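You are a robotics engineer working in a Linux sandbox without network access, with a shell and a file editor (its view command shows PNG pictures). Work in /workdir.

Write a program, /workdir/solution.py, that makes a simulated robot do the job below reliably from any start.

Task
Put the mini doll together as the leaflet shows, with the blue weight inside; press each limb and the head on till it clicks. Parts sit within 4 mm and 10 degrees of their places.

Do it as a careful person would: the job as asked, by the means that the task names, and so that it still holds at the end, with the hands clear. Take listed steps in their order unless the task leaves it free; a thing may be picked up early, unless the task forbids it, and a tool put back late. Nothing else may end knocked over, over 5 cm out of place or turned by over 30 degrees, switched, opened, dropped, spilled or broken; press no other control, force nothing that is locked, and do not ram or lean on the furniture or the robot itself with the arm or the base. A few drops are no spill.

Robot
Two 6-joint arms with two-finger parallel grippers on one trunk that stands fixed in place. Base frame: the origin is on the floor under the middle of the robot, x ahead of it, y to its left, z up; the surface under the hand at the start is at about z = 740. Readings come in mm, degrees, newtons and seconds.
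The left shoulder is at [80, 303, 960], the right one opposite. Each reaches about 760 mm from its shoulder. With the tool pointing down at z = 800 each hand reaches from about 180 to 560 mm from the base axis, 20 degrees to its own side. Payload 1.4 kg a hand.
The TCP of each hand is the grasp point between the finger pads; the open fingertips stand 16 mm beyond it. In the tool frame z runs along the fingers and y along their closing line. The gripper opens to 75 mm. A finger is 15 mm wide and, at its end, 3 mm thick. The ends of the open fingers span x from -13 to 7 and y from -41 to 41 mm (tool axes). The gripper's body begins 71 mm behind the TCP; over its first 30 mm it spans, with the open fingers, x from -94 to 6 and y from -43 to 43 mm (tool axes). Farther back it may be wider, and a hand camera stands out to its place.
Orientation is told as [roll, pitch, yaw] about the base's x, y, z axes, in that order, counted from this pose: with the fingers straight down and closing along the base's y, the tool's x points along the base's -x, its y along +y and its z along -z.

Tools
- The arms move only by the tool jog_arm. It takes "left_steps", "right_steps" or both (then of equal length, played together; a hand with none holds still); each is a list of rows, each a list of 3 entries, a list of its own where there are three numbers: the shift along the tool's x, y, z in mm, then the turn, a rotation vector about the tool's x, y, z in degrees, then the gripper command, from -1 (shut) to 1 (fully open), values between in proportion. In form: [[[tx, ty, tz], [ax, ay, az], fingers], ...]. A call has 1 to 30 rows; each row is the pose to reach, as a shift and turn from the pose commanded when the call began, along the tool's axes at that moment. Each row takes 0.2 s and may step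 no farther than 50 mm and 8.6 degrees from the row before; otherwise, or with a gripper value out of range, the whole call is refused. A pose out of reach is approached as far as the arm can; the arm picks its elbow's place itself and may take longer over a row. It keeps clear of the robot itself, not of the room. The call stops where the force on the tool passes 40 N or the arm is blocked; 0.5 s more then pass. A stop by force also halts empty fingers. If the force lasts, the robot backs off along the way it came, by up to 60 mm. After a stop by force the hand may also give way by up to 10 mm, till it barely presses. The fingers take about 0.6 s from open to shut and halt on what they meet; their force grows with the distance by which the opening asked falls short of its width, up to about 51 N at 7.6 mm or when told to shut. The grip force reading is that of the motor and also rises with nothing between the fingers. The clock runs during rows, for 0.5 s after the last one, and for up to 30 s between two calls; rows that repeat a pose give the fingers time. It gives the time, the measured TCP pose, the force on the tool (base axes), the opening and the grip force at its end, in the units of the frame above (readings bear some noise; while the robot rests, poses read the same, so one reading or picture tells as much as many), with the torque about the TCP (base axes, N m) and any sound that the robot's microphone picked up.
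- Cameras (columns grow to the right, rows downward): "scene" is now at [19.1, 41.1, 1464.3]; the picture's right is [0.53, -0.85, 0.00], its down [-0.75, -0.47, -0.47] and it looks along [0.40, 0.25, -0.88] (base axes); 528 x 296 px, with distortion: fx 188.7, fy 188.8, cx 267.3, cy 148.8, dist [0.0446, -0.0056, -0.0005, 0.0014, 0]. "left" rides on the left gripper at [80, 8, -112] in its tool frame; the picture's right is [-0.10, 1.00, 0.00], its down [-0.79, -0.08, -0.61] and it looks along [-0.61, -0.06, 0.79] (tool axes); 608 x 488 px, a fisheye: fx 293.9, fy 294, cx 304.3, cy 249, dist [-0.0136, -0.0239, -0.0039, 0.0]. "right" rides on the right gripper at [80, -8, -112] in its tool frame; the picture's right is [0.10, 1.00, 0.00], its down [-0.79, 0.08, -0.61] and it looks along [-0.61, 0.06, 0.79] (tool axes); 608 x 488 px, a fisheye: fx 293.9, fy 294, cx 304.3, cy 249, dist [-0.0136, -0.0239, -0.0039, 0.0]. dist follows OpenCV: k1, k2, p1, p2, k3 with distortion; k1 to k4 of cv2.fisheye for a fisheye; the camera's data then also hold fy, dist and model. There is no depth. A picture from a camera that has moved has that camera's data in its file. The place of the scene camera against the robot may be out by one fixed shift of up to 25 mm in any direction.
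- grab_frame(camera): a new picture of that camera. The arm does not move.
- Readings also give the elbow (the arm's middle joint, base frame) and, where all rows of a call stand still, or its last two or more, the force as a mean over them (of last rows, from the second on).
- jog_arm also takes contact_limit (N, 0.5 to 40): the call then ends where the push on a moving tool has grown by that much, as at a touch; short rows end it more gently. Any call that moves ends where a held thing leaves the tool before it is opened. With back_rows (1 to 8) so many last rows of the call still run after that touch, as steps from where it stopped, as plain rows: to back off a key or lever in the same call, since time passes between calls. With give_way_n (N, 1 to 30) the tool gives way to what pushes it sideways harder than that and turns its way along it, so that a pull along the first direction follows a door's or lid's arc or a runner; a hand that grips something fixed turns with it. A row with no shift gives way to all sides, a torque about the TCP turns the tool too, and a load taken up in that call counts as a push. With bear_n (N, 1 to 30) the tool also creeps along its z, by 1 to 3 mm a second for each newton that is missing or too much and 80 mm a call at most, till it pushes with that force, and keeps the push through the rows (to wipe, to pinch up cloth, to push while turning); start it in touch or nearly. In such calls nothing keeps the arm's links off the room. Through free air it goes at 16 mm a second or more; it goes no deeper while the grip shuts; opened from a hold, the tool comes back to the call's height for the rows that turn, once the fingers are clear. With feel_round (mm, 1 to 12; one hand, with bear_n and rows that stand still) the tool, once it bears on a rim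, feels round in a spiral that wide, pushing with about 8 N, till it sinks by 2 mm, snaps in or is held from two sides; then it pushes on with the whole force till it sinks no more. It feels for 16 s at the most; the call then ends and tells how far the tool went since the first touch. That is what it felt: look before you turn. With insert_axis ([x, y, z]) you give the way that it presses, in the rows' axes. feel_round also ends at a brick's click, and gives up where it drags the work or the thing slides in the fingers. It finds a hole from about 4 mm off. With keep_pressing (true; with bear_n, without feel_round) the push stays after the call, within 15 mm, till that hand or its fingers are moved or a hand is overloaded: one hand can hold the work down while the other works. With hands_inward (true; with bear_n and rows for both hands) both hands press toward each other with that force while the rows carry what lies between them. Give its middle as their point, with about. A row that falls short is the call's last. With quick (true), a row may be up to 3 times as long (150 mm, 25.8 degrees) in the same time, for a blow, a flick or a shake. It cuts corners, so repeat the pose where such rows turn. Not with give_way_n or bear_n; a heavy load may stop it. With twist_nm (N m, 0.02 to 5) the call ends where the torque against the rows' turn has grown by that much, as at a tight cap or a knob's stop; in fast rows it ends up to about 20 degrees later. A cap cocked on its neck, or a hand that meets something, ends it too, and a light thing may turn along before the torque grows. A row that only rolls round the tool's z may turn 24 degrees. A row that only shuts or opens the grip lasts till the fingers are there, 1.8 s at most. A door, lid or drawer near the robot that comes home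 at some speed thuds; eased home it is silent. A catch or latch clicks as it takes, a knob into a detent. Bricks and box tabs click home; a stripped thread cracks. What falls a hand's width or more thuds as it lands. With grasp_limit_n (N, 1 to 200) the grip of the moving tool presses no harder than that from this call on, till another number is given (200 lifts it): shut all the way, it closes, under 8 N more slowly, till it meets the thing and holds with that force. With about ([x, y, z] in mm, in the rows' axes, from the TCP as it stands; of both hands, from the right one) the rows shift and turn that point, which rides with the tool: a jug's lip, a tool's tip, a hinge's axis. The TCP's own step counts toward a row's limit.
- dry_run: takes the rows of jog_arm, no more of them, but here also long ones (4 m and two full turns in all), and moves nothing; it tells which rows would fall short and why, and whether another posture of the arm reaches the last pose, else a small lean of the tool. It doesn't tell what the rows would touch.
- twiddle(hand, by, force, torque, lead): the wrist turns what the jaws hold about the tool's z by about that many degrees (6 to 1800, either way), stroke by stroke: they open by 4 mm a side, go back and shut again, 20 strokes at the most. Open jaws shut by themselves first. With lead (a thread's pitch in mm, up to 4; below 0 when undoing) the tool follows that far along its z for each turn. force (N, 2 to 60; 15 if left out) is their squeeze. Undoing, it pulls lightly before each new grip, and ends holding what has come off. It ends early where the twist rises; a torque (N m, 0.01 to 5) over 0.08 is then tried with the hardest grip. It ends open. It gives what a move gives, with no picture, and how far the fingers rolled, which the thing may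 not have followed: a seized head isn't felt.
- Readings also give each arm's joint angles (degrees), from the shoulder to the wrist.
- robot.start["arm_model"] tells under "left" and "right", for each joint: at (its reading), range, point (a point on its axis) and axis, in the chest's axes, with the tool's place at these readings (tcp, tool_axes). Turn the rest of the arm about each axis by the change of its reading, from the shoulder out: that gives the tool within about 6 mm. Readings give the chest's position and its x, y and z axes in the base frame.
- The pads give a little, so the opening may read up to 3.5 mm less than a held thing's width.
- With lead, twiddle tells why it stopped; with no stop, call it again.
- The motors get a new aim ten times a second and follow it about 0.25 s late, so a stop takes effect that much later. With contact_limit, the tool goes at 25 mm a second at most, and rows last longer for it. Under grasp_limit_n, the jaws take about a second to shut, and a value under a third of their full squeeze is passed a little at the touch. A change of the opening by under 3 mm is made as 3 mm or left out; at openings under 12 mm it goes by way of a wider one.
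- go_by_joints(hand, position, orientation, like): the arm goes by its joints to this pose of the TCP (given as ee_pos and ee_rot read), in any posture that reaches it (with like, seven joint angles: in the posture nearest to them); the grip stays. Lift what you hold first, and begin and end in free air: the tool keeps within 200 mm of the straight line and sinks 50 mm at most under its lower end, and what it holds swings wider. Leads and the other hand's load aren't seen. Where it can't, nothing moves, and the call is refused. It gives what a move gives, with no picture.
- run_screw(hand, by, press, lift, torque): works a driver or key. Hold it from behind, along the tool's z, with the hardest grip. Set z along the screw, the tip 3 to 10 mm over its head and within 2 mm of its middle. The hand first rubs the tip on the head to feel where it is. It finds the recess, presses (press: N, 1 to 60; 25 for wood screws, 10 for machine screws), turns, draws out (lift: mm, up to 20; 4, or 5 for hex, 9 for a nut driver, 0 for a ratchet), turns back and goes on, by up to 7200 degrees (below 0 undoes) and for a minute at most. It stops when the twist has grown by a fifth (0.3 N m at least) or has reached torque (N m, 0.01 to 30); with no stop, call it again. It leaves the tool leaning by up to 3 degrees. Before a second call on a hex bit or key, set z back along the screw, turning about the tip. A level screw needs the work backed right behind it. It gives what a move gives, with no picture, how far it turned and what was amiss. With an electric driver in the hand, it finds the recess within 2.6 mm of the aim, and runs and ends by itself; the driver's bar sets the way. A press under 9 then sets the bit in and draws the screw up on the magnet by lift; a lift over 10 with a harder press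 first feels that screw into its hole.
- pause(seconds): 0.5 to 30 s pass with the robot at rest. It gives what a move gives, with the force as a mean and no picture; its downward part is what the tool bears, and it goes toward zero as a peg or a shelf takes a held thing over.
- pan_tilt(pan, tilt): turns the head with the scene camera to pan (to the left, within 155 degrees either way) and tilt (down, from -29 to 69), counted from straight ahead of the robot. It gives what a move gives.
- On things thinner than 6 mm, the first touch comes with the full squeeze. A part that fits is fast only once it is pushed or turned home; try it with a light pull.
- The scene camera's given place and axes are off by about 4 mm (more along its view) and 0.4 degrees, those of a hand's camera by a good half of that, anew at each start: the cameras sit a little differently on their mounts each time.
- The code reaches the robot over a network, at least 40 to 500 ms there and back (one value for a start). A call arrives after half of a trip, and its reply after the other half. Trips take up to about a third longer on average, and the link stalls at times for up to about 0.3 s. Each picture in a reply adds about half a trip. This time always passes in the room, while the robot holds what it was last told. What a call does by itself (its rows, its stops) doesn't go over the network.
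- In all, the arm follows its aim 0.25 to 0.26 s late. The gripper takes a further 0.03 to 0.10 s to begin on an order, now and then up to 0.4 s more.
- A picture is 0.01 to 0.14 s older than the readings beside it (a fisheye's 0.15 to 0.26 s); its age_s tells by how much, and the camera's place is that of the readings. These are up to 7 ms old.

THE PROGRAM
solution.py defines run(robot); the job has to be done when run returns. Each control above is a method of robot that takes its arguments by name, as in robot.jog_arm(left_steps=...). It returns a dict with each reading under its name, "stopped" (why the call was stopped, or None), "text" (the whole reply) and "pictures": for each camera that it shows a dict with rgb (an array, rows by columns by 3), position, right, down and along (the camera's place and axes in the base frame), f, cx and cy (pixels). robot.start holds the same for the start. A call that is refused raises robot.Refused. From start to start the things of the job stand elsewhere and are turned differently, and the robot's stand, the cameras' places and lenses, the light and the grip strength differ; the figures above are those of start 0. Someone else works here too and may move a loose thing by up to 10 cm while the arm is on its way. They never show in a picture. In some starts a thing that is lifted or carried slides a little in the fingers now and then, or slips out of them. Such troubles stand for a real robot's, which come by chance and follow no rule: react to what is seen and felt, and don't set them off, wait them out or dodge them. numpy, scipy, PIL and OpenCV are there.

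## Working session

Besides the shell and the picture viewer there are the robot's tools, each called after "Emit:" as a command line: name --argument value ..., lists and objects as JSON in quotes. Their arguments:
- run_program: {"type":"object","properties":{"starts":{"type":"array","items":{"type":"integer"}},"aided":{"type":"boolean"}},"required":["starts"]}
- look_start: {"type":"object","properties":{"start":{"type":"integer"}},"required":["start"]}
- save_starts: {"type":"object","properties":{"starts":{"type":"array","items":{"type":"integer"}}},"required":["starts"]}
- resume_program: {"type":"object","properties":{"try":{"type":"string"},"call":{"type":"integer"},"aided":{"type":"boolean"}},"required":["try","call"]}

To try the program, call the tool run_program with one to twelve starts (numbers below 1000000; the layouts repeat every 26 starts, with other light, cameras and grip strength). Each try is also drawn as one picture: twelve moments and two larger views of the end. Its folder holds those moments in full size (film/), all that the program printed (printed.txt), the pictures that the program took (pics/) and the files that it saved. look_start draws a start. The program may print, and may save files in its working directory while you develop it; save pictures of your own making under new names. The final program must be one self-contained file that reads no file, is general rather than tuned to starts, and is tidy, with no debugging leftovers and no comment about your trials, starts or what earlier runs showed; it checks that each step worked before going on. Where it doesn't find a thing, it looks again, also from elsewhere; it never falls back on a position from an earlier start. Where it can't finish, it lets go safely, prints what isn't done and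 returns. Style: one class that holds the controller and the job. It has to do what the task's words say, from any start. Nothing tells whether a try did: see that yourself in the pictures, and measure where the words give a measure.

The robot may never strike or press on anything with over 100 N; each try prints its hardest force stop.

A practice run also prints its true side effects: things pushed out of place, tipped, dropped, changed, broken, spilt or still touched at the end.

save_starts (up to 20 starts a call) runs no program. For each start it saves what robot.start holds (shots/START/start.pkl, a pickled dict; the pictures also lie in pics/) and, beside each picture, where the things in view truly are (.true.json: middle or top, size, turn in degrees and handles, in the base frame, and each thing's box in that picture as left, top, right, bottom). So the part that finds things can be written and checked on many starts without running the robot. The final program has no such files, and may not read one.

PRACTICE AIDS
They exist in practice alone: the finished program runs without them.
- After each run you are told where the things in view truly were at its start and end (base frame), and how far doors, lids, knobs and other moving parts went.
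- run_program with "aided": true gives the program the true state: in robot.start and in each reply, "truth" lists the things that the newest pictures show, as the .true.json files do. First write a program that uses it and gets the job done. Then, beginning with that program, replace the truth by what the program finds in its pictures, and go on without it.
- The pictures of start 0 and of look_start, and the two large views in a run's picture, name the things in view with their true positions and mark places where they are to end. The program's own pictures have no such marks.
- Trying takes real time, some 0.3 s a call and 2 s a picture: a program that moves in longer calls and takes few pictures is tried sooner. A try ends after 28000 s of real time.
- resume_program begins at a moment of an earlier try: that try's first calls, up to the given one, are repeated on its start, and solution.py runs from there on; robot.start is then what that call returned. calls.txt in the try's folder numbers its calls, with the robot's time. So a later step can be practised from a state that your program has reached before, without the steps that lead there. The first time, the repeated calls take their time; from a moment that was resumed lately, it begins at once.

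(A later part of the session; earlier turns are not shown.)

View /workdir/tmp/a.png

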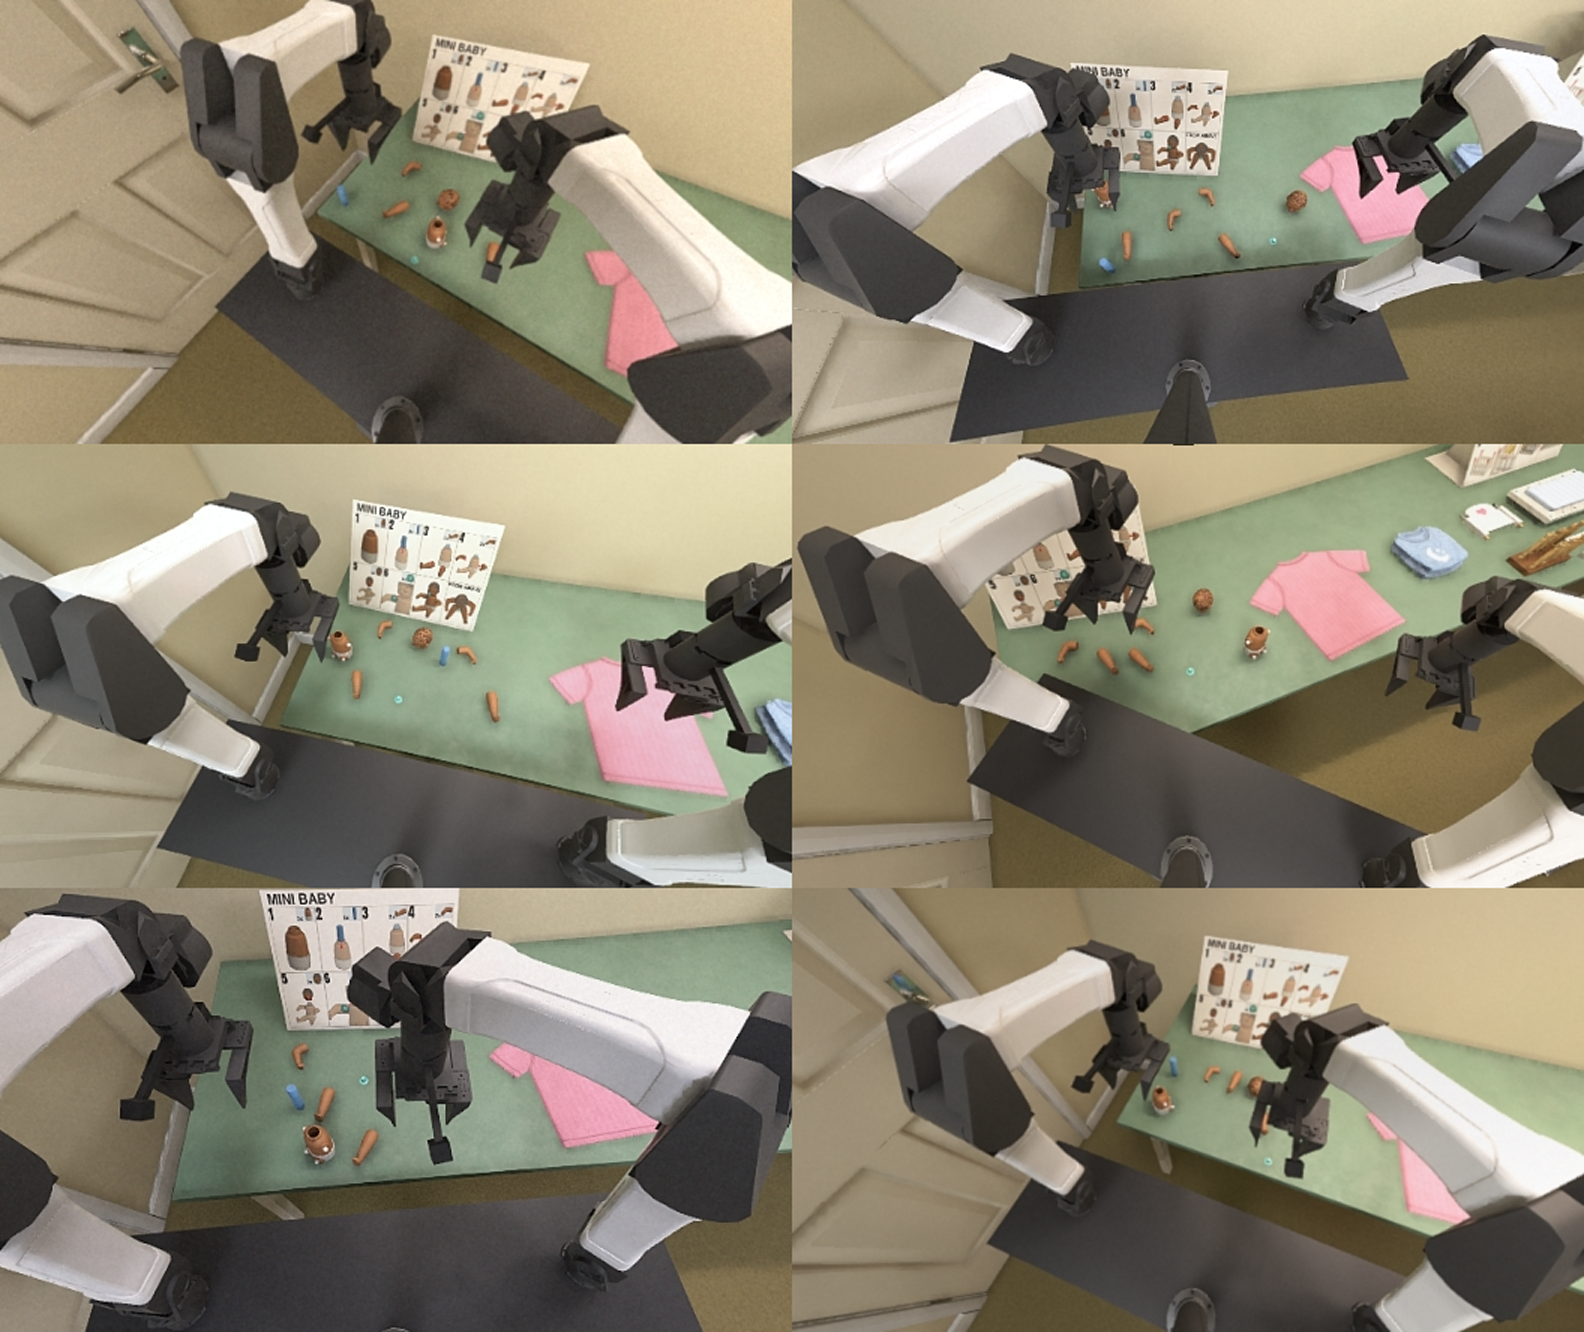

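```bash
cd /workdir; cat > tmp/kin0.py <<'E'
import pickle,numpy as np
from scipy.spatial.transform import Rotation as Rot
np.set_printoptions(precision=2,suppress=True,linewidth=150)
for s in [0,1,2,4,9]:
  d=pickle.load(open(f'shots/{s}/start.pkl','rb'))
  for h in ['left','right']:
    m=d['arm_model'][h]
    P=np.array(m['point']);A=np.array(m['axis']);at=np.array(m['at'])
    tcp=np.array(m['tcp']);R=np.array(m['tool_axes']).T
    q=np.array([0,0,0,90,90,90,0.])
    for i in range(6,-1,-1):
        if i==2: continue
        r=Rot.from_rotvec(A[i]/np.linalg.norm(A[i])*np.radians(q[i]-at[i])).as_matrix()
        for j in range(i+1,7):
            P[j]=P[i]+r@(P[j]-P[i]);A[j]=r@A[j]
        tcp=P[i]+r@(tcp-P[i]);R=r@R
    print(s,h,P.tolist().__repr__()[:0],P.round(1).tolist(),tcp); 
    if s==0: print(A,R)
E
python3 tmp/kin0.py
```

```text
0 left  [[60.0, 300.0, -40.9], [80.0, 300.0, 0.0], [80.0, 300.0, 0.0], [80.0, 300.0, 264.0], [325.0, 300.0, 324.0], [364.5, 300.0, 250.0], [325.0, 300.0, 214.7]] [281.04 300.02  83.71]
[[ 0.  0. -1.]
 [ 0.  1.  0.]
 [ 0.  0.  0.]
 [ 0.  1.  0.]
 [ 0.  1.  0.]
 [ 1. -0.  0.]
 [-0. -0.  1.]] [[-1.  0.  0.]
 [ 0.  1.  0.]
 [-0.  0. -1.]]
0 right  [[60.0, -300.0, -40.9], [80.0, -300.0, 0.0], [80.0, -300.0, 0.0], [80.0, -300.0, 264.0], [325.0, -300.0, 324.0], [364.5, -300.0, 250.0], [325.0, -300.1, 214.7]] [ 281.01 -300.02   83.75]
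[[ 0.  0.  1.]
 [ 0.  1.  0.]
 [ 0.  0.  0.]
 [ 0.  1. -0.]
 [ 0.  1. -0.]
 [-1.  0. -0.]
 [-0. -0. -1.]] [[-1. -0. -0.]
 [-0.  1. -0.]
 [-0. -0. -1.]]
1 left  [[60.0, 300.0, -40.9], [80.0, 300.0, 0.0], [80.0, 300.0, 0.0], [79.9, 300.0, 264.0], [325.0, 300.0, 324.0], [364.5, 300.0, 250.0], [325.0, 300.0, 214.7]] [280.98 300.04  83.71]
1 right  [[60.0, -300.0, -40.9], [80.0, -300.0, 0.0], [80.0, -300.0, 0.0], [80.0, -299.9, 264.0], [325.0, -300.0, 324.0], [364.5, -300.0, 250.0], [325.0, -300.0, 214.7]] [ 280.97 -299.96   83.69]
2 left  [[60.0, 300.0, -40.9], [80.0, 300.0, 0.0], [80.0, 300.0, 0.0], [80.0, 300.0, 264.0], [325.1, 300.0, 324.0], [364.5, 300.0, 250.0], [325.0, 300.0, 214.7]] [280.97 300.01  83.69]
2 right  [[60.0, -300.0, -40.9], [79.9, -300.0, 0.0], [79.9, -300.0, 0.0], [80.0, -300.0, 264.0], [325.0, -300.0, 324.0], [364.5, -300.1, 250.0], [325.0, -300.0, 214.7]] [ 281.04 -300.02   83.75]
4 left  [[60.0, 300.0, -40.9], [80.0, 300.0, 0.0], [80.0, 300.0, 0.0], [80.0, 300.0, 264.0], [325.1, 300.0, 324.0], [364.5, 300.0, 250.0], [325.0, 300.0, 214.7]] [281.02 300.04  83.71]
4 right  [[60.0, -300.0, -40.9], [80.0, -300.0, 0.0], [80.0, -300.0, 0.0], [80.0, -299.9, 263.9], [325.0, -299.9, 324.0], [364.5, -300.0, 250.0], [325.0, -300.0, 214.7]] [ 281.04 -300.     83.7 ]
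9 left  [[60.0, 300.0, -40.9], [80.0, 300.0, 0.0], [80.0, 300.0, 0.0], [80.0, 300.0, 264.0], [325.0, 300.0, 324.0], [364.5, 300.0, 250.0], [324.9, 300.0, 214.7]] [280.99 300.    83.66]
9 right  [[60.0, -300.0, -40.9], [80.0, -300.0, 0.0], [80.0, -300.0, 0.0], [79.9, -300.0, 264.0], [325.0, -299.9, 324.0], [364.5, -300.0, 250.0], [325.0, -300.0, 214.7]] [ 280.98 -300.     83.72]
```

```bash
cd /workdir; mkdir -p dev; cat > dev/base.py <<'E'
import pickle, json, time
import numpy as np, cv2
from scipy.spatial.transform import Rotation as Rot
np.set_printoptions(precision=2,suppress=True,linewidth=170)
R0=np.diag([-1.,1.,-1.])
SIDE={'left':1,'right':-1}
LO=np.array([-148,-88,2,-88,2,-118.]);HI=np.array([173,118,175,88,178,118.])
def rx(a): return Rot.from_rotvec([np.radians(a),0,0]).as_matrix()
def ry(a): return Rot.from_rotvec([0,np.radians(a),0]).as_matrix()
def rz(a): return Rot.from_rotvec([0,0,np.radians(a)]).as_matrix()
def rv(v): return Rot.from_rotvec(np.radians(v)).as_matrix()
def vr(R): return np.degrees(Rot.from_matrix(R).as_rotvec())
def unit(v): v=np.asarray(v,float); return v/np.linalg.norm(v)
def T(R=None,p=None):
    M=np.eye(4)
    if R is not None: M[:3,:3]=R
    if p is not None: M[:3,3]=p
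    return M
def inv(M): return T(M[:3,:3].T,-M[:3,:3].T@M[:3,3])
def rpy(r): return Rot.from_euler('xyz',r,degrees=True).as_matrix()@R0
def torpy(R): return Rot.from_matrix(R@R0).as_euler('xyz',degrees=True)
def fk(h,q,pts=False):
    s=SIDE[h]
    R=rz(-s*q[0]);p=np.array([60,300*s,960.])+R@[20,0,0];P=[p]
    R=R@ry(q[1]);p=p+R@[0,0,264];P.append(p)
    R=R@ry(q[2]-90);p=p+R@[245,0,60];P.append(p)
    R=R@ry(q[3]-90);p=p+R@[0,0,-74];P.append(p)
    R=R@rx(s*(q[4]-90))@rz(s*q[5])@R0
    M=T(R,p+R@[44,0,166.3])
    return (M,P) if pts else M
def ik(h,M):
    s=SIDE[h];R=M[:3,:3]
    W=M[:3,3]-R@[44,0,166.3]-[60,300*s,960]
    a=np.degrees(np.arctan2(W[1],W[0]))
    p,b,c=Rot.from_matrix(rz(-a)@R@R0).as_euler('YXZ',degrees=True)
    w=rz(-a)@W+ry(p)@[0,0,74]-[20,0,0]
    d=np.hypot(w[0],w[2]);L1=264;L2=np.hypot(245,60)
    ce=(d*d-L1*L1-L2*L2)/(2*L1*L2)
    if abs(ce)>1: return None
    e=np.arccos(ce)
    q2=np.degrees(np.arctan2(w[0],w[2])-np.arctan2(L2*np.sin(e),L1+L2*ce))
    q3=np.degrees(e+np.arctan2(60,245))
    q4=(p-q2-q3+180+180)%360-180
    return np.array([-s*a,q2,q3,q4,90+s*b,s*c])
def margin(h,M):
    q=ik(h,M)
    if q is None: return -99
    return min((q-LO).min(),(HI-q).min(),q[2]-20)
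def frame(z,x):
    z=unit(z);x=np.asarray(x,float);x=unit(x-z*(x@z));return np.column_stack([x,np.cross(z,x),z])
class Dev:
    def __init__(s,robot):
        s.r=robot;s.last=robot.start;s.cmd={h:s.pose(h) for h in SIDE};s.grip={h:1. for h in SIDE};s.log=[];s.n=0
    def pose(s,h): return T(rpy(s.last[h+'_ee_rot']),s.last[h+'_ee_pos'])
    def take(s,rep):
        s.last={**s.last,**rep};return rep
    def move(s,h,M,grip=None,step=40,turn=7,hold=1,**kw):
        A=s.cmd[h];D=inv(A)@M;v=vr(D[:3,:3])
        n=int(max(1,np.ceil(np.linalg.norm(D[:3,3])/step),np.ceil(np.linalg.norm(v)/turn)))
        if grip is not None: s.grip[h]=grip
        P=[A@T(rv(v*k/n),D[:3,3]*k/n) for k in range(1,n+1)]+[M]*hold
        while P:
            c,P=P[:30],P[30:];rows=[]
            for X in c:
                D=inv(s.cmd[h])@X;rows.append([D[:3,3].tolist(),vr(D[:3,:3]).tolist(),float(s.grip[h])])
            rep=s.take(s.r.jog_arm(**{h+'_steps':rows},**kw));s.cmd[h]=c[-1]
            if rep['stopped']:
                print('STOPPED',rep['stopped']);s.cmd[h]=s.pose(h);break
        return rep
    def shot(s,cam,tag=''):
        rep=s.r.grab_frame(camera=cam);s.take(rep)
        s.log.append(dict(tag=tag,cam=cam,pic=rep['pictures'][cam],truth=rep.get('truth'),read={k:v for k,v in s.last.items() if k not in('pictures','truth','arm_model')},cmd=dict(s.cmd)))
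        return rep['pictures'][cam]
    def save(s): pickle.dump(s.log,open('log.pkl','wb'))
E
cat > dev/e1.py <<'E'
def run(robot):
    d=Dev(robot)
    print([a for a in dir(robot) if not a.startswith('_')])
    print(robot.start.get('truth'))
    h='left'
    def tool(p,pitch,yaw): return T(rz(yaw)@ry(-pitch)@R0,p)
    for i,M in enumerate([tool([380,130,1010],45,-10),tool([470,80,1000],60,-10),tool([520,130,1010],70,-10),tool([510,60,1010],70,-10),tool([500,-10,1010],70,-10),tool([490,-10,950],60,-10),tool([500,60,950],60,-10),tool([520,130,990],55,-10)]):
        print(ik(h,M))
        rep=d.move(h,M)
        if i<2: print(rep.keys(),rep['text'],rep['pictures'].keys())
        print(M[:3,3],torpy(M[:3,:3]),rep['left_ee_pos'],rep['left_ee_rot'],rep['left_joint angles'],rep['left_contact_force'])
        d.shot(h)
        if i==0: print(d.last['text'])
    d.save()
E
cat dev/base.py dev/e1.py > solution.py; python3 -c "
exec(open('dev/base.py').read())
d=pickle.load(open('shots/0/start.pkl','rb'))
for h in SIDE:
    M=T(rpy(d[h+'_ee_rot']),d[h+'_ee_pos']);q=ik(h,M);print(q,d[h+'_joint angles'],fk(h,q)-M)
"
```

```text
[-8.73 10.71 89.45 79.49 90.25 -8.83] [-8.7, 10.7, 0.0, 89.5, 79.5, 90.3, -8.8] [[ 0.  0. -0. -0.]
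 [ 0. -0.  0. -0.]
 [ 0.  0.  0.  0.]
 [ 0.  0.  0.  0.]]
[49.53 28.79 65.19 85.62 89.39 49.23] [49.5, 28.8, 0.0, 65.1, 85.7, 89.4, 49.2] [[ 0. -0. -0.  0.]
 [-0. -0. -0. -0.]
 [ 0. -0.  0.  0.]
 [ 0.  0.  0.  0.]]
```

Emit:
run_program --starts '[3]' --aided true

```text
start 3: the program ran to its end; ended at 12 s after 16 calls; force stops 0; side effects: none; picture: runs/004_start3/film.png
truly, at the start (base frame, mm): mini doll torso middle [467.0, 197.0, 788.0], turned -101.0 degrees; body weight middle [239.0, 188.0, 781.0], turned -147.0 degrees; mini doll leg middle [301.0, 143.0, 758.0], turned 9.0 degrees; mini doll leg middle [267.0, -153.0, 758.0], turned 36.0 degrees; mini doll arm middle [372.0, 1.0, 750.0], turned -176.0 degrees; mini doll arm middle [441.0, -109.0, 750.0], turned 179.0 degrees; mini doll head middle [383.0, -374.0, 774.0], turned -130.0 degrees; magnetic soother middle [274.0, -285.0, 748.0], turned 61.0 degrees; pink baby t-shirt middle [433.0, -650.0, 742.0], its own corners (two of the hem, then the upper outer ends) [[266.0, -803.0, 742.0], [238.0, -535.0, 745.0], [499.0, -433.0, 743.0], [542.0, -849.0, 743.0]], the middle of its top edge [593.0, -633.0, 742.0], 100% lying open; leaflet middle [652.0, 34.0, 873.0], turned -100.0 degrees
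truly, at the end (base frame, mm): mini doll torso middle [467.0, 197.0, 788.0], turned -101.0 degrees; body weight middle [239.0, 188.0, 781.0], turned -147.0 degrees; mini doll leg middle [301.0, 143.0, 758.0], turned 9.0 degrees; mini doll leg middle [267.0, -153.0, 758.0], turned 36.0 degrees; mini doll arm middle [372.0, 1.0, 750.0], turned -176.0 degrees; mini doll arm middle [441.0, -109.0, 750.0], turned 179.0 degrees; mini doll head middle [383.0, -374.0, 774.0], turned -130.0 degrees; magnetic soother middle [274.0, -285.0, 748.0], turned 61.0 degrees; leaflet middle [652.0, 34.0, 873.0], turned -100.0 degrees; pink baby t-shirt middle [433.0, -650.0, 742.0], its own corners (two of the hem, then the upper outer ends) [[266.0, -803.0, 742.0], [238.0, -535.0, 745.0], [499.0, -433.0, 743.0], [542.0, -849.0, 743.0]], the middle of its top edge [593.0, -633.0, 742.0], 100% lying open
12.67   4.4  111.    12.81]
dict_keys(['stopped', 'text', 'clock', 'left_ee_pos', 'left_ee_rot', 'left_contact_force', 'left_torque', 'left_grip_width', 'left_finger_force', 'left_joint angles', 'left_elbow', 'right_ee_pos', 'right_ee_rot', 'right_contact_force', 'right_torque', 'right_grip_width', 'right_finger_force', 'right_joint angles', 'right_elbow', "left joints allow a turn about the tool's z of", 'chest position', 'chest axes', 'head pan, tilt', 'truth', 'pictures']) clock: 3.7
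left_ee_pos: [464.6, 83.1, 1000.0]
left_ee_rot: [-0.5, -59.3, -9.5]
left_contact_force: [-1.8, 1.7, -1.4]
left_torque: [-0.01, 0.06, -0.01]
left_grip_width: 74.9
left_finger_force: 0.0
left_joint angles: [34.4, 4.3, 0.0, 113.2, 5.6, 110.8, 13.3]
left_elbow: [92.9, 277.8, 1223.1]
right_ee_pos: [275.3, -446.0, 990.9]
right_ee_rot: [-1.0, 0.1, -0.2]
right_contact_force: [0.1, 0.1, -0.4]
right_torque: [-0.01, 0.04, -0.03]
right_grip_width: 74.9
right_finger_force: 0.3
right_joint angles: [-28.9, 5.2, 0.0, 96.8, 77.7, 90.9, -28.7]
right_elbow: [97.9, -321.0, 1222.9]
left joints allow a turn about the tool's z of: [130.0, -100.0]
chest position: [-0.2, 0.1, 959.9]
chest axes: [[1.0, 0.0, 0.0], [0.0, 1.0, 0.0], [0.0, 0.0, 1.0]]
head pan, tilt: [-6.7, 64.6] dict_keys([])
[ 470.   80. 1000.] [  0. -60. -10.] [464.6, 83.1, 1000.0] [-0.5, -59.3, -9.5] [34.4, 4.3, 0.0, 113.2, 5.6, 110.8, 13.3] [-1.8, 1.7, -1.4]
[ 24.39   5.83 118.44 -13.68 103.5    5.01]
[ 520.  130. 1010.] [  0. -70. -10.] [517.9, 129.3, 1018.6] [-0.7, -70.5, -8.9] [24.8, 4.8, 0.0, 118.0, -12.6, 104.2, 5.4] [0.2, 0.0, 2.1]
[ 34.72  11.24 111.77 -11.18 113.14   8.95]
[ 510.   60. 1010.] [  0. -70. -10.] [508.2, 62.1, 1013.3] [-0.1, -70.4, -10.3] [34.5, 10.3, 0.0, 112.5, -11.6, 112.7, 8.6] [-2.4, 0.9, -0.4]
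[ 43.49  18.84 101.52  -6.78 121.23  12.75]
[ 500.  -10. 1010.] [  0. -70. -10.] [498.8, -8.5, 1014.4] [-0.4, -70.4, -10.0] [43.3, 18.0, 0.0, 102.1, -7.1, 120.8, 12.4] [-2.6, 2.6, -1.3]
[ 42.99  23.76 100.52   0.26 118.13  17.98]
[490. -10. 950.] [  0. -60. -10.] [488.1, -8.3, 953.5] [0.1, -60.6, -10.0] [43.1, 22.8, 0.0, 101.5, -0.3, 118.5, 17.8] [-1.5, 2.5, 0.0]
[ 34.38  16.39 111.32  -5.34 110.94  12.77]
[500.  60. 950.] [  0. -60. -10.] [501.2, 60.3, 946.1] [0.3, -59.3, -9.8] [34.3, 17.2, 0.0, 110.7, -4.6, 111.2, 13.1] [1.2, -1.6, -0.6]
[ 23.26  12.06 103.96   9.72 100.83   7.7 ]
[520. 130. 990.] [  0. -55. -10.] [518.7, 130.5, 980.6] [0.3, -54.1, -10.1] [23.3, 12.7, 0.0, 104.7, 9.3, 100.9, 7.8] [-2.2, 1.3, -2.0]
```

```bash
cd /workdir; ls -R runs/004_start3; head -c 2500 runs/004_start3/printed.txt; cat runs/004_start3/calls.txt; python3 -c "
import pickle,cv2,numpy as np
L=pickle.load(open('runs/004_start3/log.pkl','rb'))
ims=[l['pic']['rgb'][::-1,::-1] for l in L[2:8]]
im=np.vstack([np.hstack(ims[i:i+3]) for i in (0,3)])
cv2.imwrite('tmp/a.png',im[:,:,::-1])
"
```

```text
runs/004_start3:
calls.txt
film
film.png
log.pkl
pics
printed.txt
solution.py

runs/004_start3/film:
00_0s.png
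01_0s.png
02_5s.png
03_5s.png
04_5s.png
05_5s.png
06_10s.png
07_10s.png
08_10s.png
09_10s.png
10_12s.png
11_12s.png

runs/004_start3/pics:
000_left.json
000_left.png
000_right.json
000_right.png
000_scene.json
000_scene.png
002_left.json
002_left.png
004_left.json
004_left.png
006_left.json
006_left.png
009_left.json
009_left.png
011_left.json
011_left.png
013_left.json
013_left.png
016_left.json
016_left.png
018_left.json
018_left.png
['Refused', 'start']
[{'name': 'mini doll torso', 'centre': [467.0, 197.0, 788.0], 'size': [58.0, 50.0, 96.0], 'yaw': -101.0, 'tilt': 0, 'foot_top_z': [740.0, 836.0]}, {'name': 'body weight', 'centre': [239.0, 188.0, 781.0], 'size': [21.0, 21.0, 82.0], 'yaw': -147.0, 'tilt': 0, 'foot_top_z': [740.0, 822.0]}, {'name': 'mini doll leg', 'centre': [301.0, 143.0, 758.0], 'size': [36.0, 27.0, 82.0], 'yaw': 9.0, 'tilt': 90, 'foot_top_z': [740.0, 776.0]}, {'name': 'mini doll leg', 'centre': [267.0, -153.0, 758.0], 'size': [36.0, 27.0, 82.0], 'yaw': 36.0, 'tilt': 90, 'foot_top_z': [740.0, 776.0]}, {'name': 'mini doll arm', 'centre': [372.0, 1.0, 750.0], 'size': [63.0, 22.0, 45.0], 'yaw': -176.0, 'tilt': 93, 'foot_top_z': [737.0, 763.0]}, {'name': 'mini doll arm', 'centre': [441.0, -109.0, 750.0], 'size': [63.0, 22.0, 45.0], 'yaw': 179.0, 'tilt': 94, 'foot_top_z': [737.0, 763.0]}, {'name': 'mini doll head', 'centre': [383.0, -374.0, 774.0], 'size': [61.0, 64.0, 68.0], 'yaw': -130.0, 'tilt': 0, 'foot_top_z': [740.0, 808.0]}, {'name': 'magnetic soother', 'centre': [274.0, -285.0, 748.0], 'size': [21.0, 21.0, 15.0], 'yaw': 61.0, 'tilt': 0, 'foot_top_z': [740.0, 755.0]}, {'name': 'pink baby t-shirt', 'centre': [433.0, -650.0, 742.0], 'corners': [[266.0, -803.0, 742.0], [542.0, -849.0, 743.0], [499.0, -433.0, 743.0], [238.0, -535.0, 745.0]], 'top_z': 748.0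, 'own_corners': [[266.0, -803.0, 742.0], [238.0, -535.0, 745.0], [499.0, -433.0, 743.0], [542.0, -849.0, 743.0]], 'lies_open': 1.0, 'neck': [593.0, -633.0, 742.0]}, {'name': 'leaflet', 'centre': [652.0, 34.0, 873.0], 'size': [420.0, 193.0, 265.0], 'yaw': -100.0, 'tilt': 0, 'foot_top_z': [740.0, 1005.0]}]
[ 33.42  -8.89 114.38  31.97 106.33  17.03]
dict_keys(['stopped', 'text', 'clock', 'left_ee_pos', 'left_ee_rot', 'left_contact_force', 'left_torque', 'left_grip_width', 'left_finger_force', 'left_joint angles', 'left_elbow', 'right_ee_pos', 'right_ee_rot', 'right_contact_force', 'right_torque', 'right_grip_width', 'right_finger_force', 'right_joint angles', 'right_elbow', "left joints allow a turn about the tool's z of", 'chest position', 'chest axes', 'head pan, tilt', 'truth', 'pictures']) clock: 2.2
left_ee_pos: [380.3, 129.9, 1008.0]
left_ee_rot: [-0.3, -44.1, -9.6]
left_contact_force: [2.3, -1.1, 1.3]
left_torque: [0.01, 0.06, 0.02]
left_grip_width: 74.9
left_finger_force: 0.1
left_joint angles: [33.2, -8.2, 0.0, 113.8, 32.6, 105.9, 17.4]
left_elbow: [45.0, 310.0, 1220.9]
right_ee_pos: [275.4, -446.0, 990.9]
right1 2.2 s jog_arm
2 2.2 s grab_frame
3 3.7 s jog_arm
4 3.8 s grab_frame
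5 5.0 s jog_arm
6 5.0 s grab_frame
7 6.2 s jog_arm
8 6.3 s grab_frame
9 7.5 s jog_arm
10 7.6 s grab_frame
11 8.8 s jog_arm
12 8.8 s grab_frame
13 10.1 s jog_arm
14 10.1 s grab_frame
15 11.5 s jog_arm
16 11.6 s grab_frame
```

View /workdir/tmp/a.png

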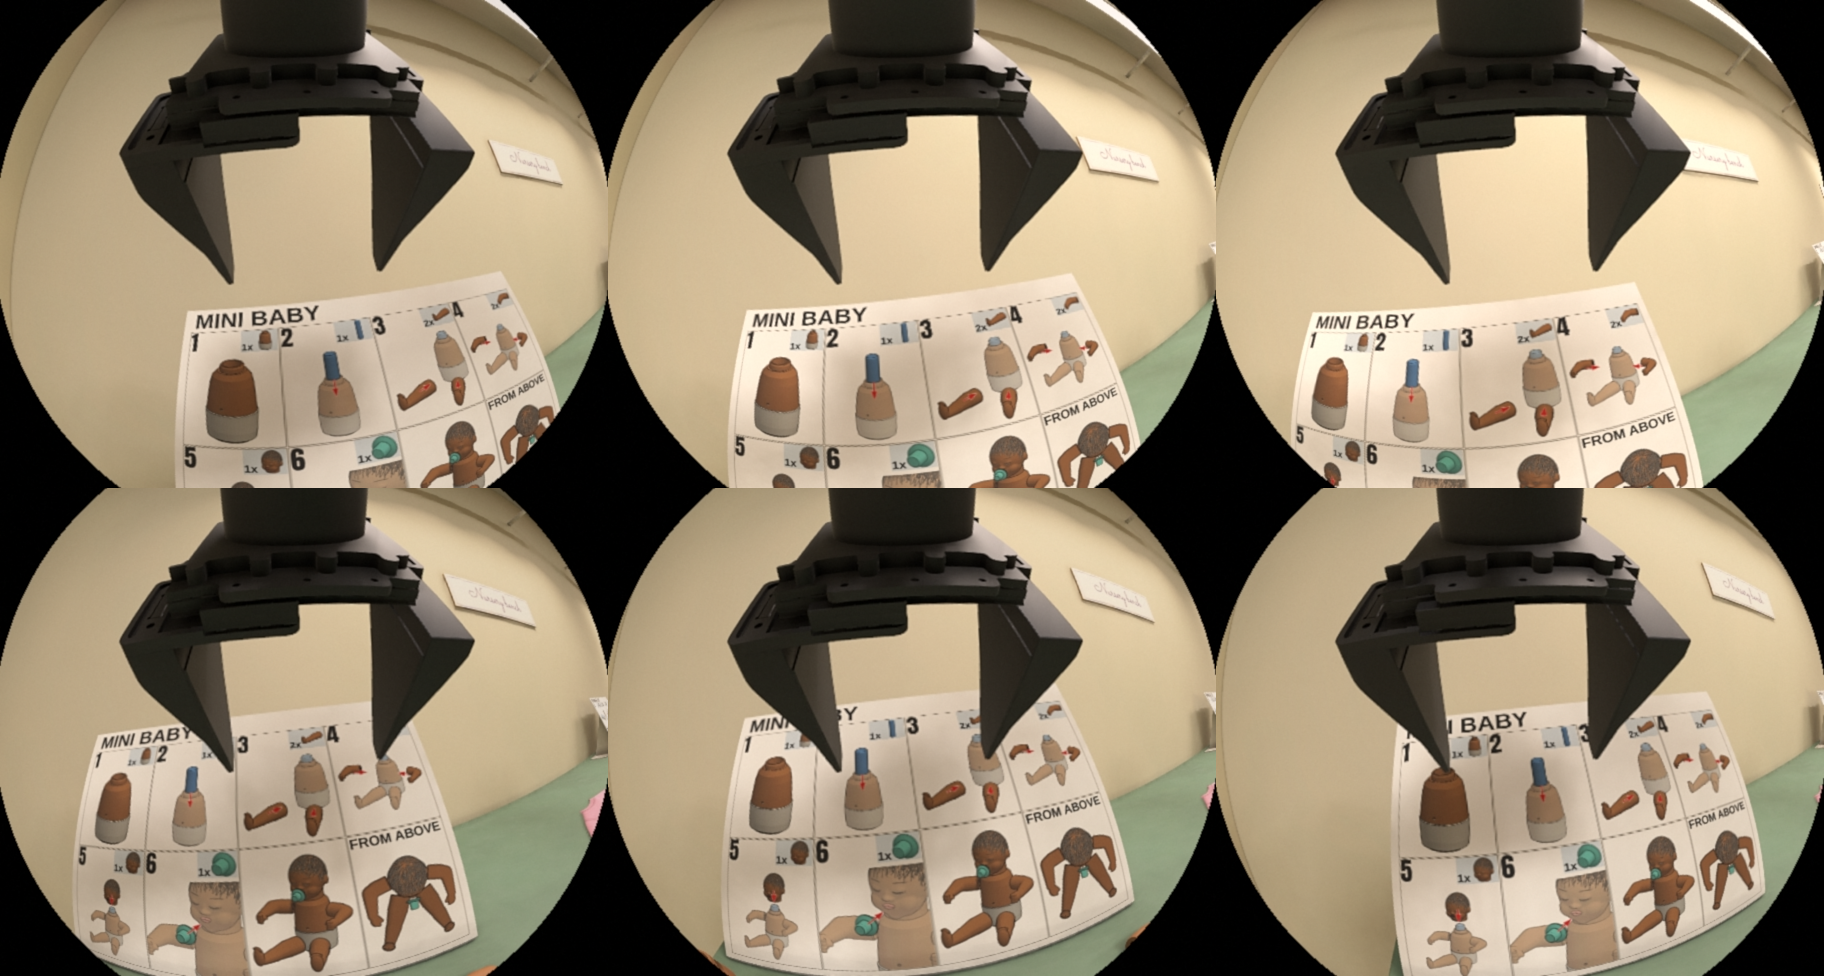

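View /workdir/runs/004_start3/film.png

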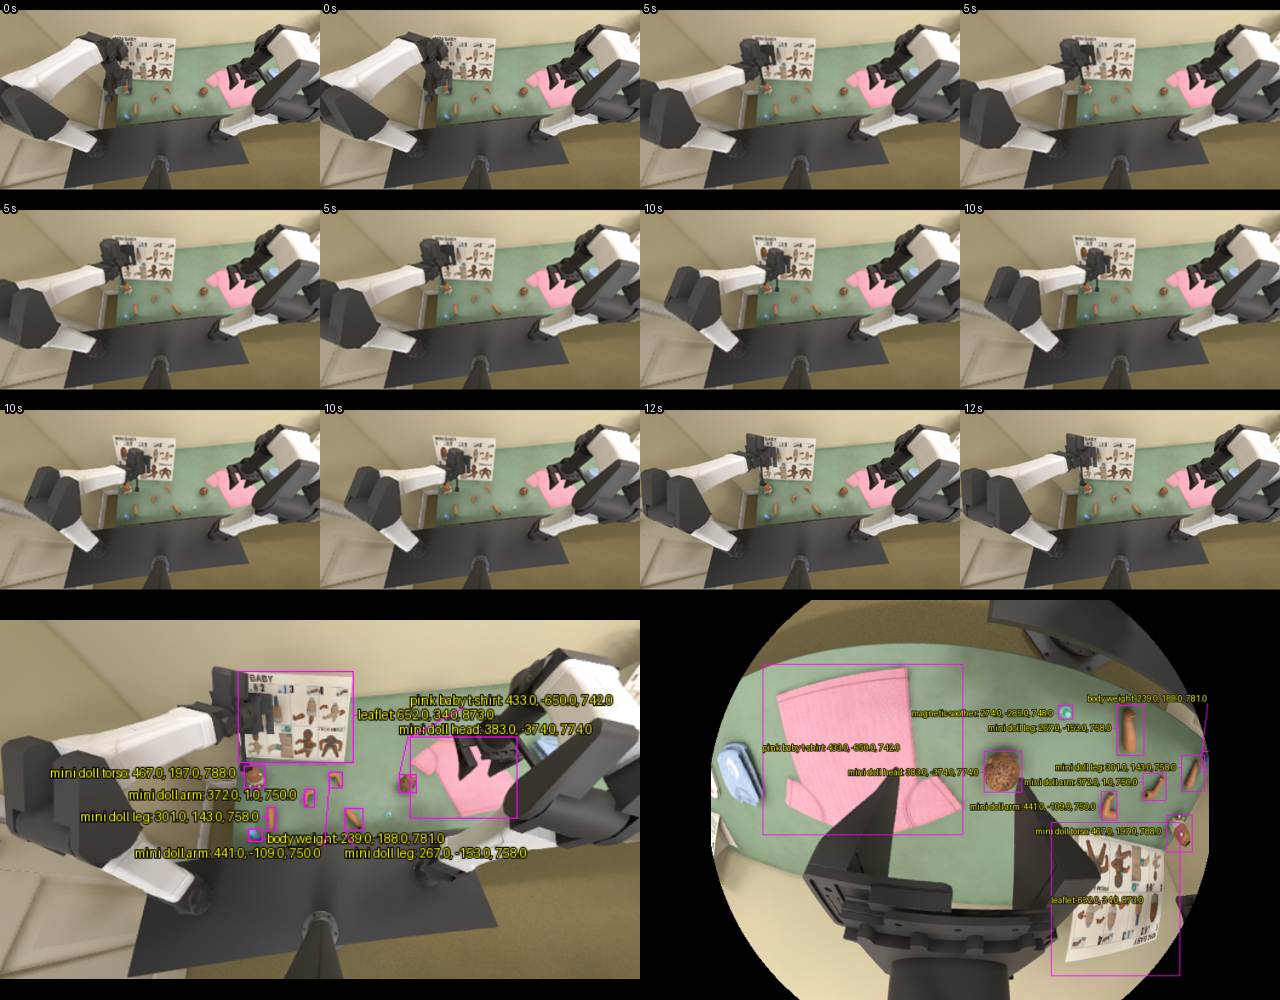

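```bash
cd /workdir; cat > dev/e2.py <<'E'
def run(robot):
    d=Dev(robot)
    h='left'
    def tool(p,pitch,yaw): return T(rz(yaw)@ry(-pitch)@R0,p)
    c=np.array([652,34,873.]);n=rz(-10)@[-1,0,0];u=rz(-10)@[0,1,0];up=rz(-10)@ry(20)@[0,0,1];nn=rz(-10)@ry(20)@[-1,0,0]
    d.move(h,tool([380,130,1010],45,-10))
    for a,b in [(55,130),(-50,130),(-150,130),(-150,20),(-50,20),(50,20)]:
        p=c+u*a+up*(b-5)+nn*40-np.array([40,0,0])*1.0
        M=tool(p,62,-10)
        print(p,ik(h,M))
        rep=d.move(h,M,hold=2)
        print(M[:3,3],torpy(M[:3,:3]),rep['left_ee_pos'],rep['left_ee_rot'],rep['left_contact_force'])
        d.shot(h)
    d.save()
E
cat dev/base.py dev/e2.py > solution.py; python3 -c "
import pickle,cv2,numpy as np
exec(open('dev/base.py').read())
L=pickle.load(open('runs/004_start3/log.pkl','rb'))
def proj(p,X):
    d=X-p['position'];x=d@p['right'];y=d@p['down'];z=d@p['along']
    r=np.hypot(x,y);t=np.arctan2(r,z);k=p['dist'];td=t*(1+k[0]*t**2+k[1]*t**4+k[2]*t**6)
    return p['cx']+p['f']*td*x/r,p['cy']+p['fy']*td*y/r
c=np.array([652,34,873.]);u=rz(-10)@[0,1,0];up=rz(-10)@ry(20)@[0,0,1]
a,b=np.meshgrid(np.linspace(260,-260,1040),np.linspace(180,-180,720))
o=[]
for l in (L[5],L[6]):
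  for off in (0,-50):
    X=c+a[...,None]*u+b[...,None]*up+off*(rz(-10)@[1,0,0])
    U,V=proj(l['pic'],X);o.append(cv2.remap(l['pic']['rgb'],U.astype('f'),V.astype('f'),cv2.INTER_CUBIC))
cv2.imwrite('tmp/a.png',np.vstack([np.hstack(o[:2]),np.hstack(o[2:])])[:,:,::-1])
"
```

```text
(no output)
```

View /workdir/tmp/a.png

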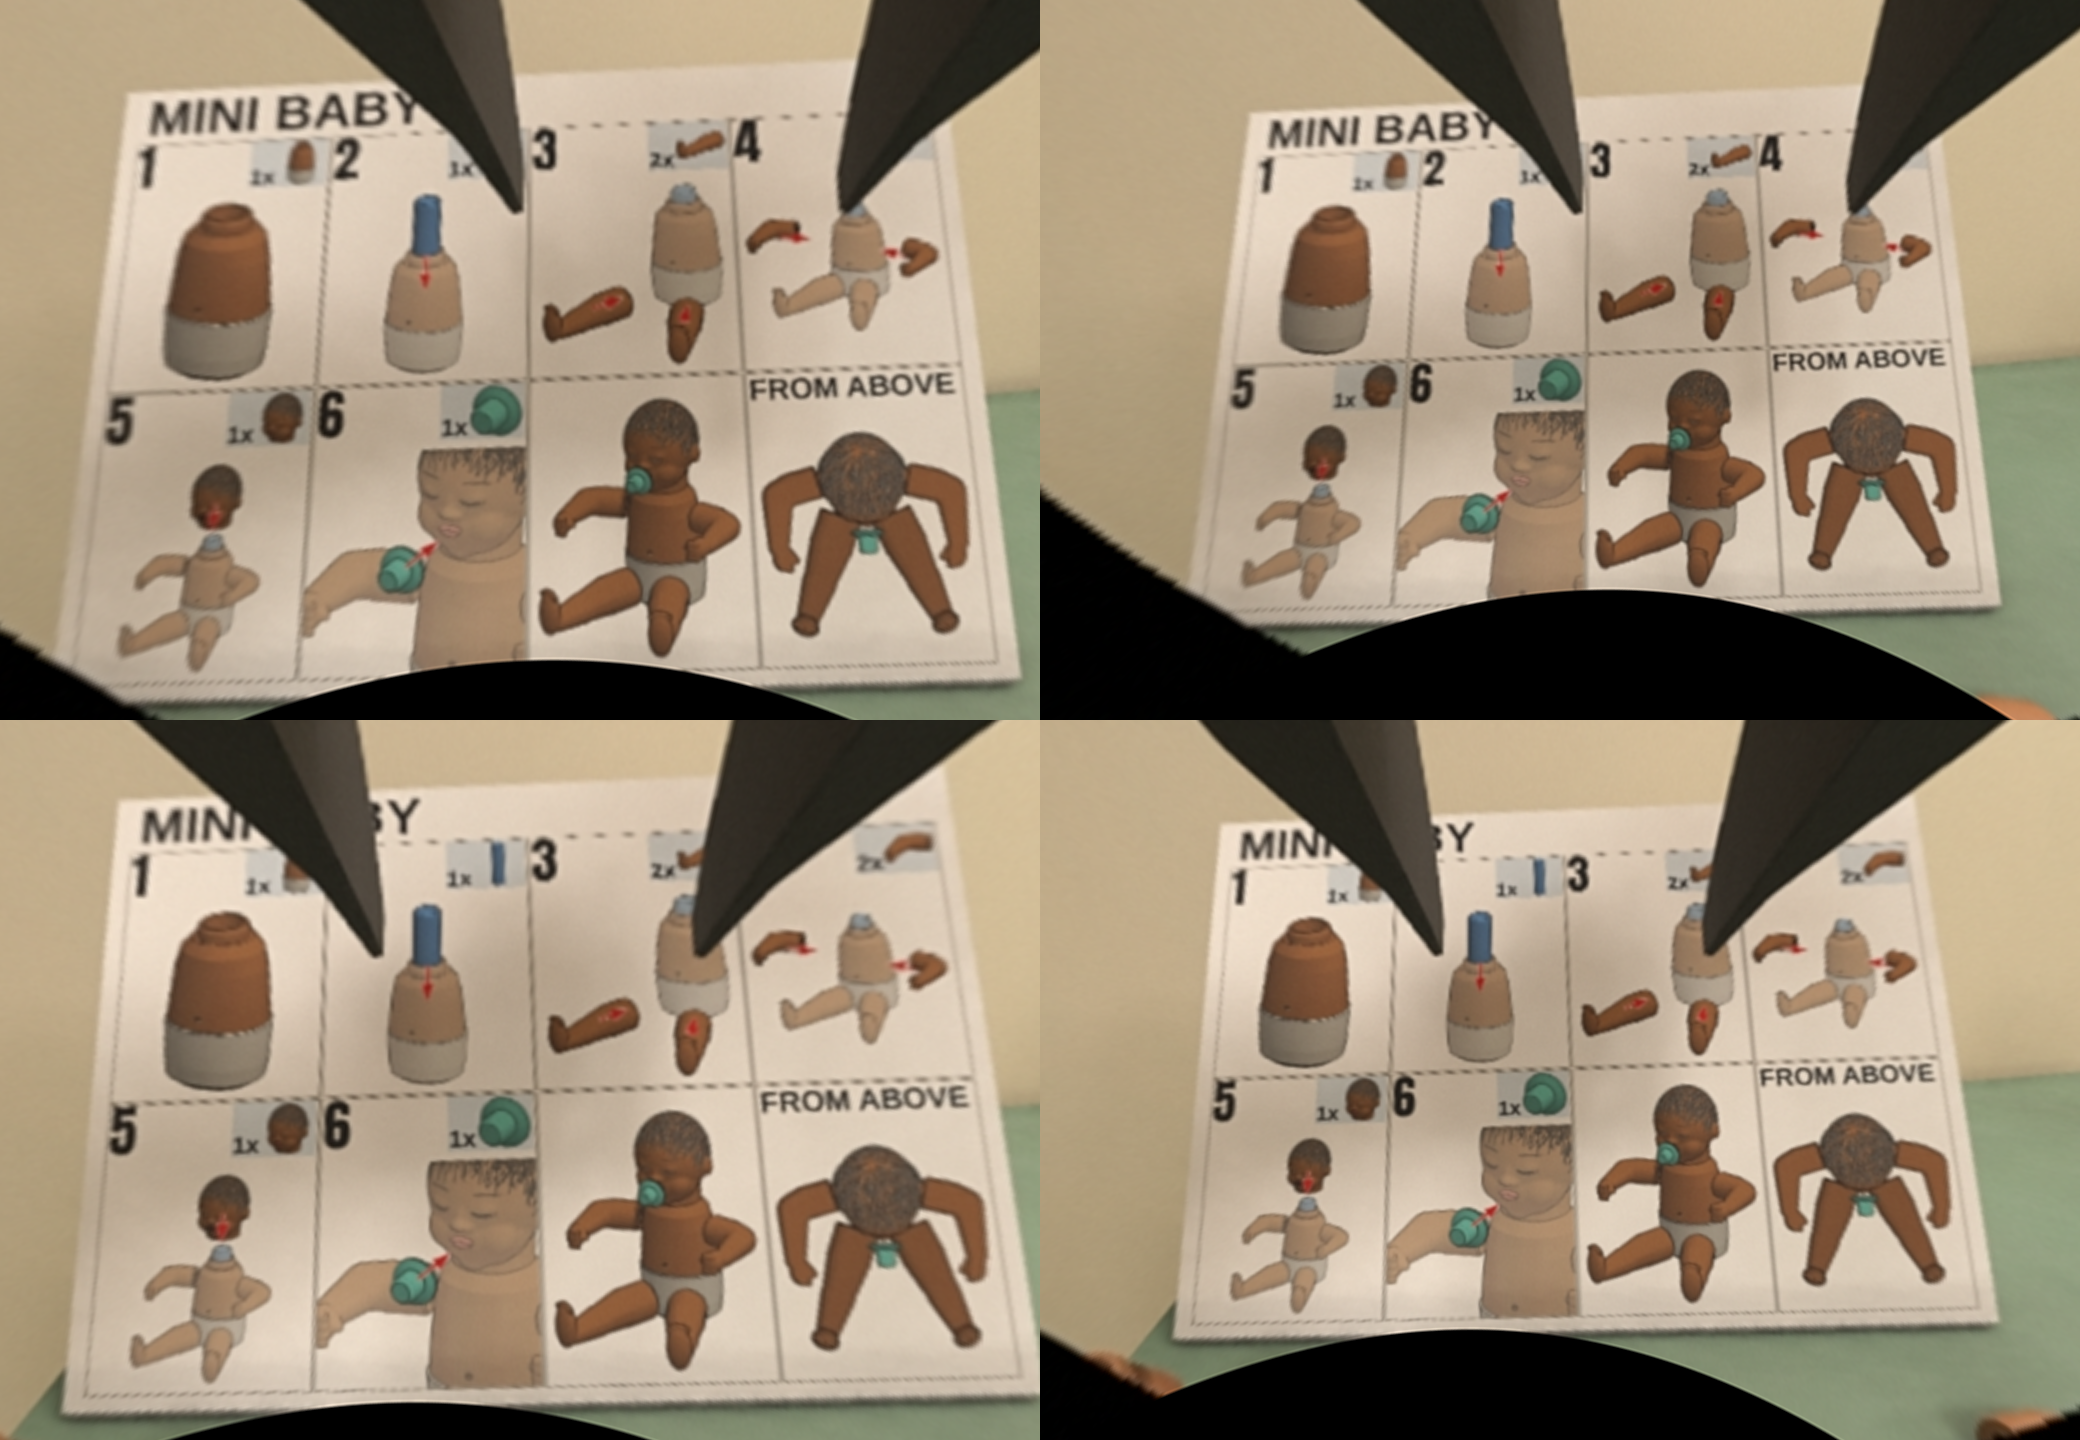

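```bash
cd /workdir; cat > dev/e3.py <<'E'
def run(robot):
    d=Dev(robot)
    tr=robot.start['truth']
    def tool(p,pitch,yaw): return T(rz(yaw)@ry(-pitch)@R0,p)
    d.move('right',tool([280,-430,1000],0,0))
    d.move('left',tool([280,430,1000],0,0))
    for h in ['left','right']:
      for t in tr:
        if 'mini' not in t['name'] and 'soother' not in t['name'] and 'weight' not in t['name']: continue
        c=np.array(t['centre'])
        if 'torso' not in t['name'] and (c[1]>60)!=(h=='left'): continue
        base=np.degrees(np.arctan2(c[1]-300*SIDE[h],c[0]-60))
        for dy in [-100,-50,0,50,100]:
            yaw=base+dy
            p=np.array([c[0],c[1],max(t['foot_top_z'][1]+40,815)])+rz(yaw)@[25,0,0]
            M=tool(p,0,yaw)
            if margin(h,M)<3: continue
            U=M.copy();U[2,3]=900
            if dy==-100: 
                A=d.cmd[h].copy();A[2,3]=max(A[2,3],900);d.move(h,A,hold=0)
                d.move(h,tool(U[:3,3],0,base),hold=0);d.move(h,U,hold=0)
            rep=d.move(h,M,hold=2)
            d.shot(h,t['name']);d.log[-1]['t']=t
        A=d.cmd[h].copy();A[2,3]=900;d.move(h,A,hold=0);d.move(h,tool(A[:3,3],0,base),hold=0)
      d.move(h,tool([280,430*SIDE[h],1000],0,0))
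    d.save()
E
cat dev/base.py dev/e3.py > solution.py
```

```text
(no output)
```

Emit:
run_program --starts '[0]' --aided true

```text
start 0: the program ran to its end; ended at 199 s after 111 calls; force stops 0; side effects: none; picture: runs/005_start0/film.png
truly, at the start (base frame, mm): mini doll torso middle [356.0, 137.0, 788.0], turned 31.0 degrees; body weight middle [318.0, 423.0, 781.0], turned 127.0 degrees; mini doll leg middle [373.0, 279.0, 758.0], turned -21.0 degrees; mini doll leg middle [387.0, -19.0, 758.0], turned 19.0 degrees; mini doll arm middle [528.0, 319.0, 750.0], turned -172.0 degrees; mini doll arm middle [573.0, 56.0, 750.0], turned -159.0 degrees; mini doll head middle [477.0, 162.0, 774.0], turned -143.0 degrees; magnetic soother middle [275.0, 152.0, 748.0], turned -89.0 degrees
truly, at the end (base frame, mm): mini doll torso middle [356.0, 137.0, 788.0], turned 31.0 degrees; body weight middle [318.0, 423.0, 781.0], turned 127.0 degrees; mini doll leg middle [373.0, 279.0, 758.0], turned -21.0 degrees; mini doll leg middle [387.0, -19.0, 758.0], turned 19.0 degrees; mini doll arm middle [528.0, 319.0, 750.0], turned -172.0 degrees; mini doll arm middle [573.0, 56.0, 750.0], turned -159.0 degrees; mini doll head middle [477.0, 162.0, 774.0], turned -143.0 degrees; magnetic soother middle [275.0, 152.0, 748.0], turned -89.0 degrees; pink baby t-shirt middle [484.0, -450.0, 742.0], its own corners (two of the hem, then the upper outer ends) [[317.0, -603.0, 742.0], [288.0, -335.0, 745.0], [549.0, -232.0, 743.0], [593.0, -648.0, 743.0]], the middle of its top edge [643.0, -433.0, 742.0], 100% lying open
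```

```bash
cd /workdir; cat > dev/vis.py <<'E'
exec(open('/workdir/dev/base.py').read())
def proj(p,X):
    d=np.asarray(X,float)-p['position'];x=d@p['right'];y=d@p['down'];z=d@p['along']
    if p['model']=='fisheye':
        r=np.hypot(x,y)+1e-9;t=np.arctan2(r,z);k=p['dist'];td=t*(1+k[0]*t**2+k[1]*t**4+k[2]*t**6)
        return np.stack([p['cx']+p['f']*td*x/r,p['cy']+p['fy']*td*y/r],-1)
    x=x/z;y=y/z;k=p['dist'];r2=x*x+y*y;s=1+k[0]*r2+k[1]*r2*r2+k[4]*r2**3
    return np.stack([p['cx']+p['f']*(x*s+2*k[2]*x*y+k[3]*(r2+2*x*x)),p['cy']+p['fy']*(y*s+k[2]*(r2+2*y*y)+2*k[3]*x*y)],-1)
def crop(im,c,r,out=400):
    M=np.array([[2*r/out,0,c[0]-r],[0,2*r/out,c[1]-r]])
    return cv2.warpAffine(im,M,(out,out),flags=cv2.INTER_CUBIC|cv2.WARP_INVERSE_MAP)
def sheet(ims,n,fn='/workdir/tmp/a.png'):
    ims=list(ims)
    while len(ims)%n: ims.append(np.zeros_like(ims[0]))
    cv2.imwrite(fn,np.vstack([np.hstack(ims[i:i+n]) for i in range(0,len(ims),n)])[:,:,::-1])
E
python3 -c "
exec(open('dev/vis.py').read())
L=pickle.load(open('runs/005_start0/log.pkl','rb'))
print([(l['cam'],l['tag']) for l in L])
o=[crop(l['pic']['rgb'],proj(l['pic'],l['t']['centre']),110,480)[::-1,::-1] for l in L if 'torso' in l['tag']]
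sheet(o,4)
o=[crop(l['pic']['rgb'],proj(l['pic'],l['t']['centre']),85,380)[::-1,::-1] for l in L if 'torso' not in l['tag']]
sheet(o[:20],5,'tmp/b.png');sheet(o[20:],5,'tmp/c.png')
"
```

```text
[('left', 'mini doll torso'), ('left', 'mini doll torso'), ('left', 'mini doll torso'), ('left', 'mini doll torso'), ('left', 'mini doll torso'), ('left', 'body weight'), ('left', 'body weight'), ('left', 'body weight'), ('left', 'body weight'), ('left', 'body weight'), ('left', 'mini doll leg'), ('left', 'mini doll leg'), ('left', 'mini doll leg'), ('left', 'mini doll leg'), ('left', 'mini doll leg'), ('left', 'mini doll arm'), ('left', 'mini doll arm'), ('left', 'mini doll arm'), ('left', 'mini doll arm'), ('left', 'mini doll head'), ('left', 'mini doll head'), ('left', 'mini doll head'), ('left', 'mini doll head'), ('left', 'mini doll head'), ('left', 'magnetic soother'), ('left', 'magnetic soother'), ('left', 'magnetic soother'), ('left', 'magnetic soother'), ('left', 'magnetic soother'), ('right', 'mini doll leg'), ('right', 'mini doll leg'), ('right', 'mini doll leg'), ('right', 'mini doll leg'), ('right', 'mini doll leg')]
```

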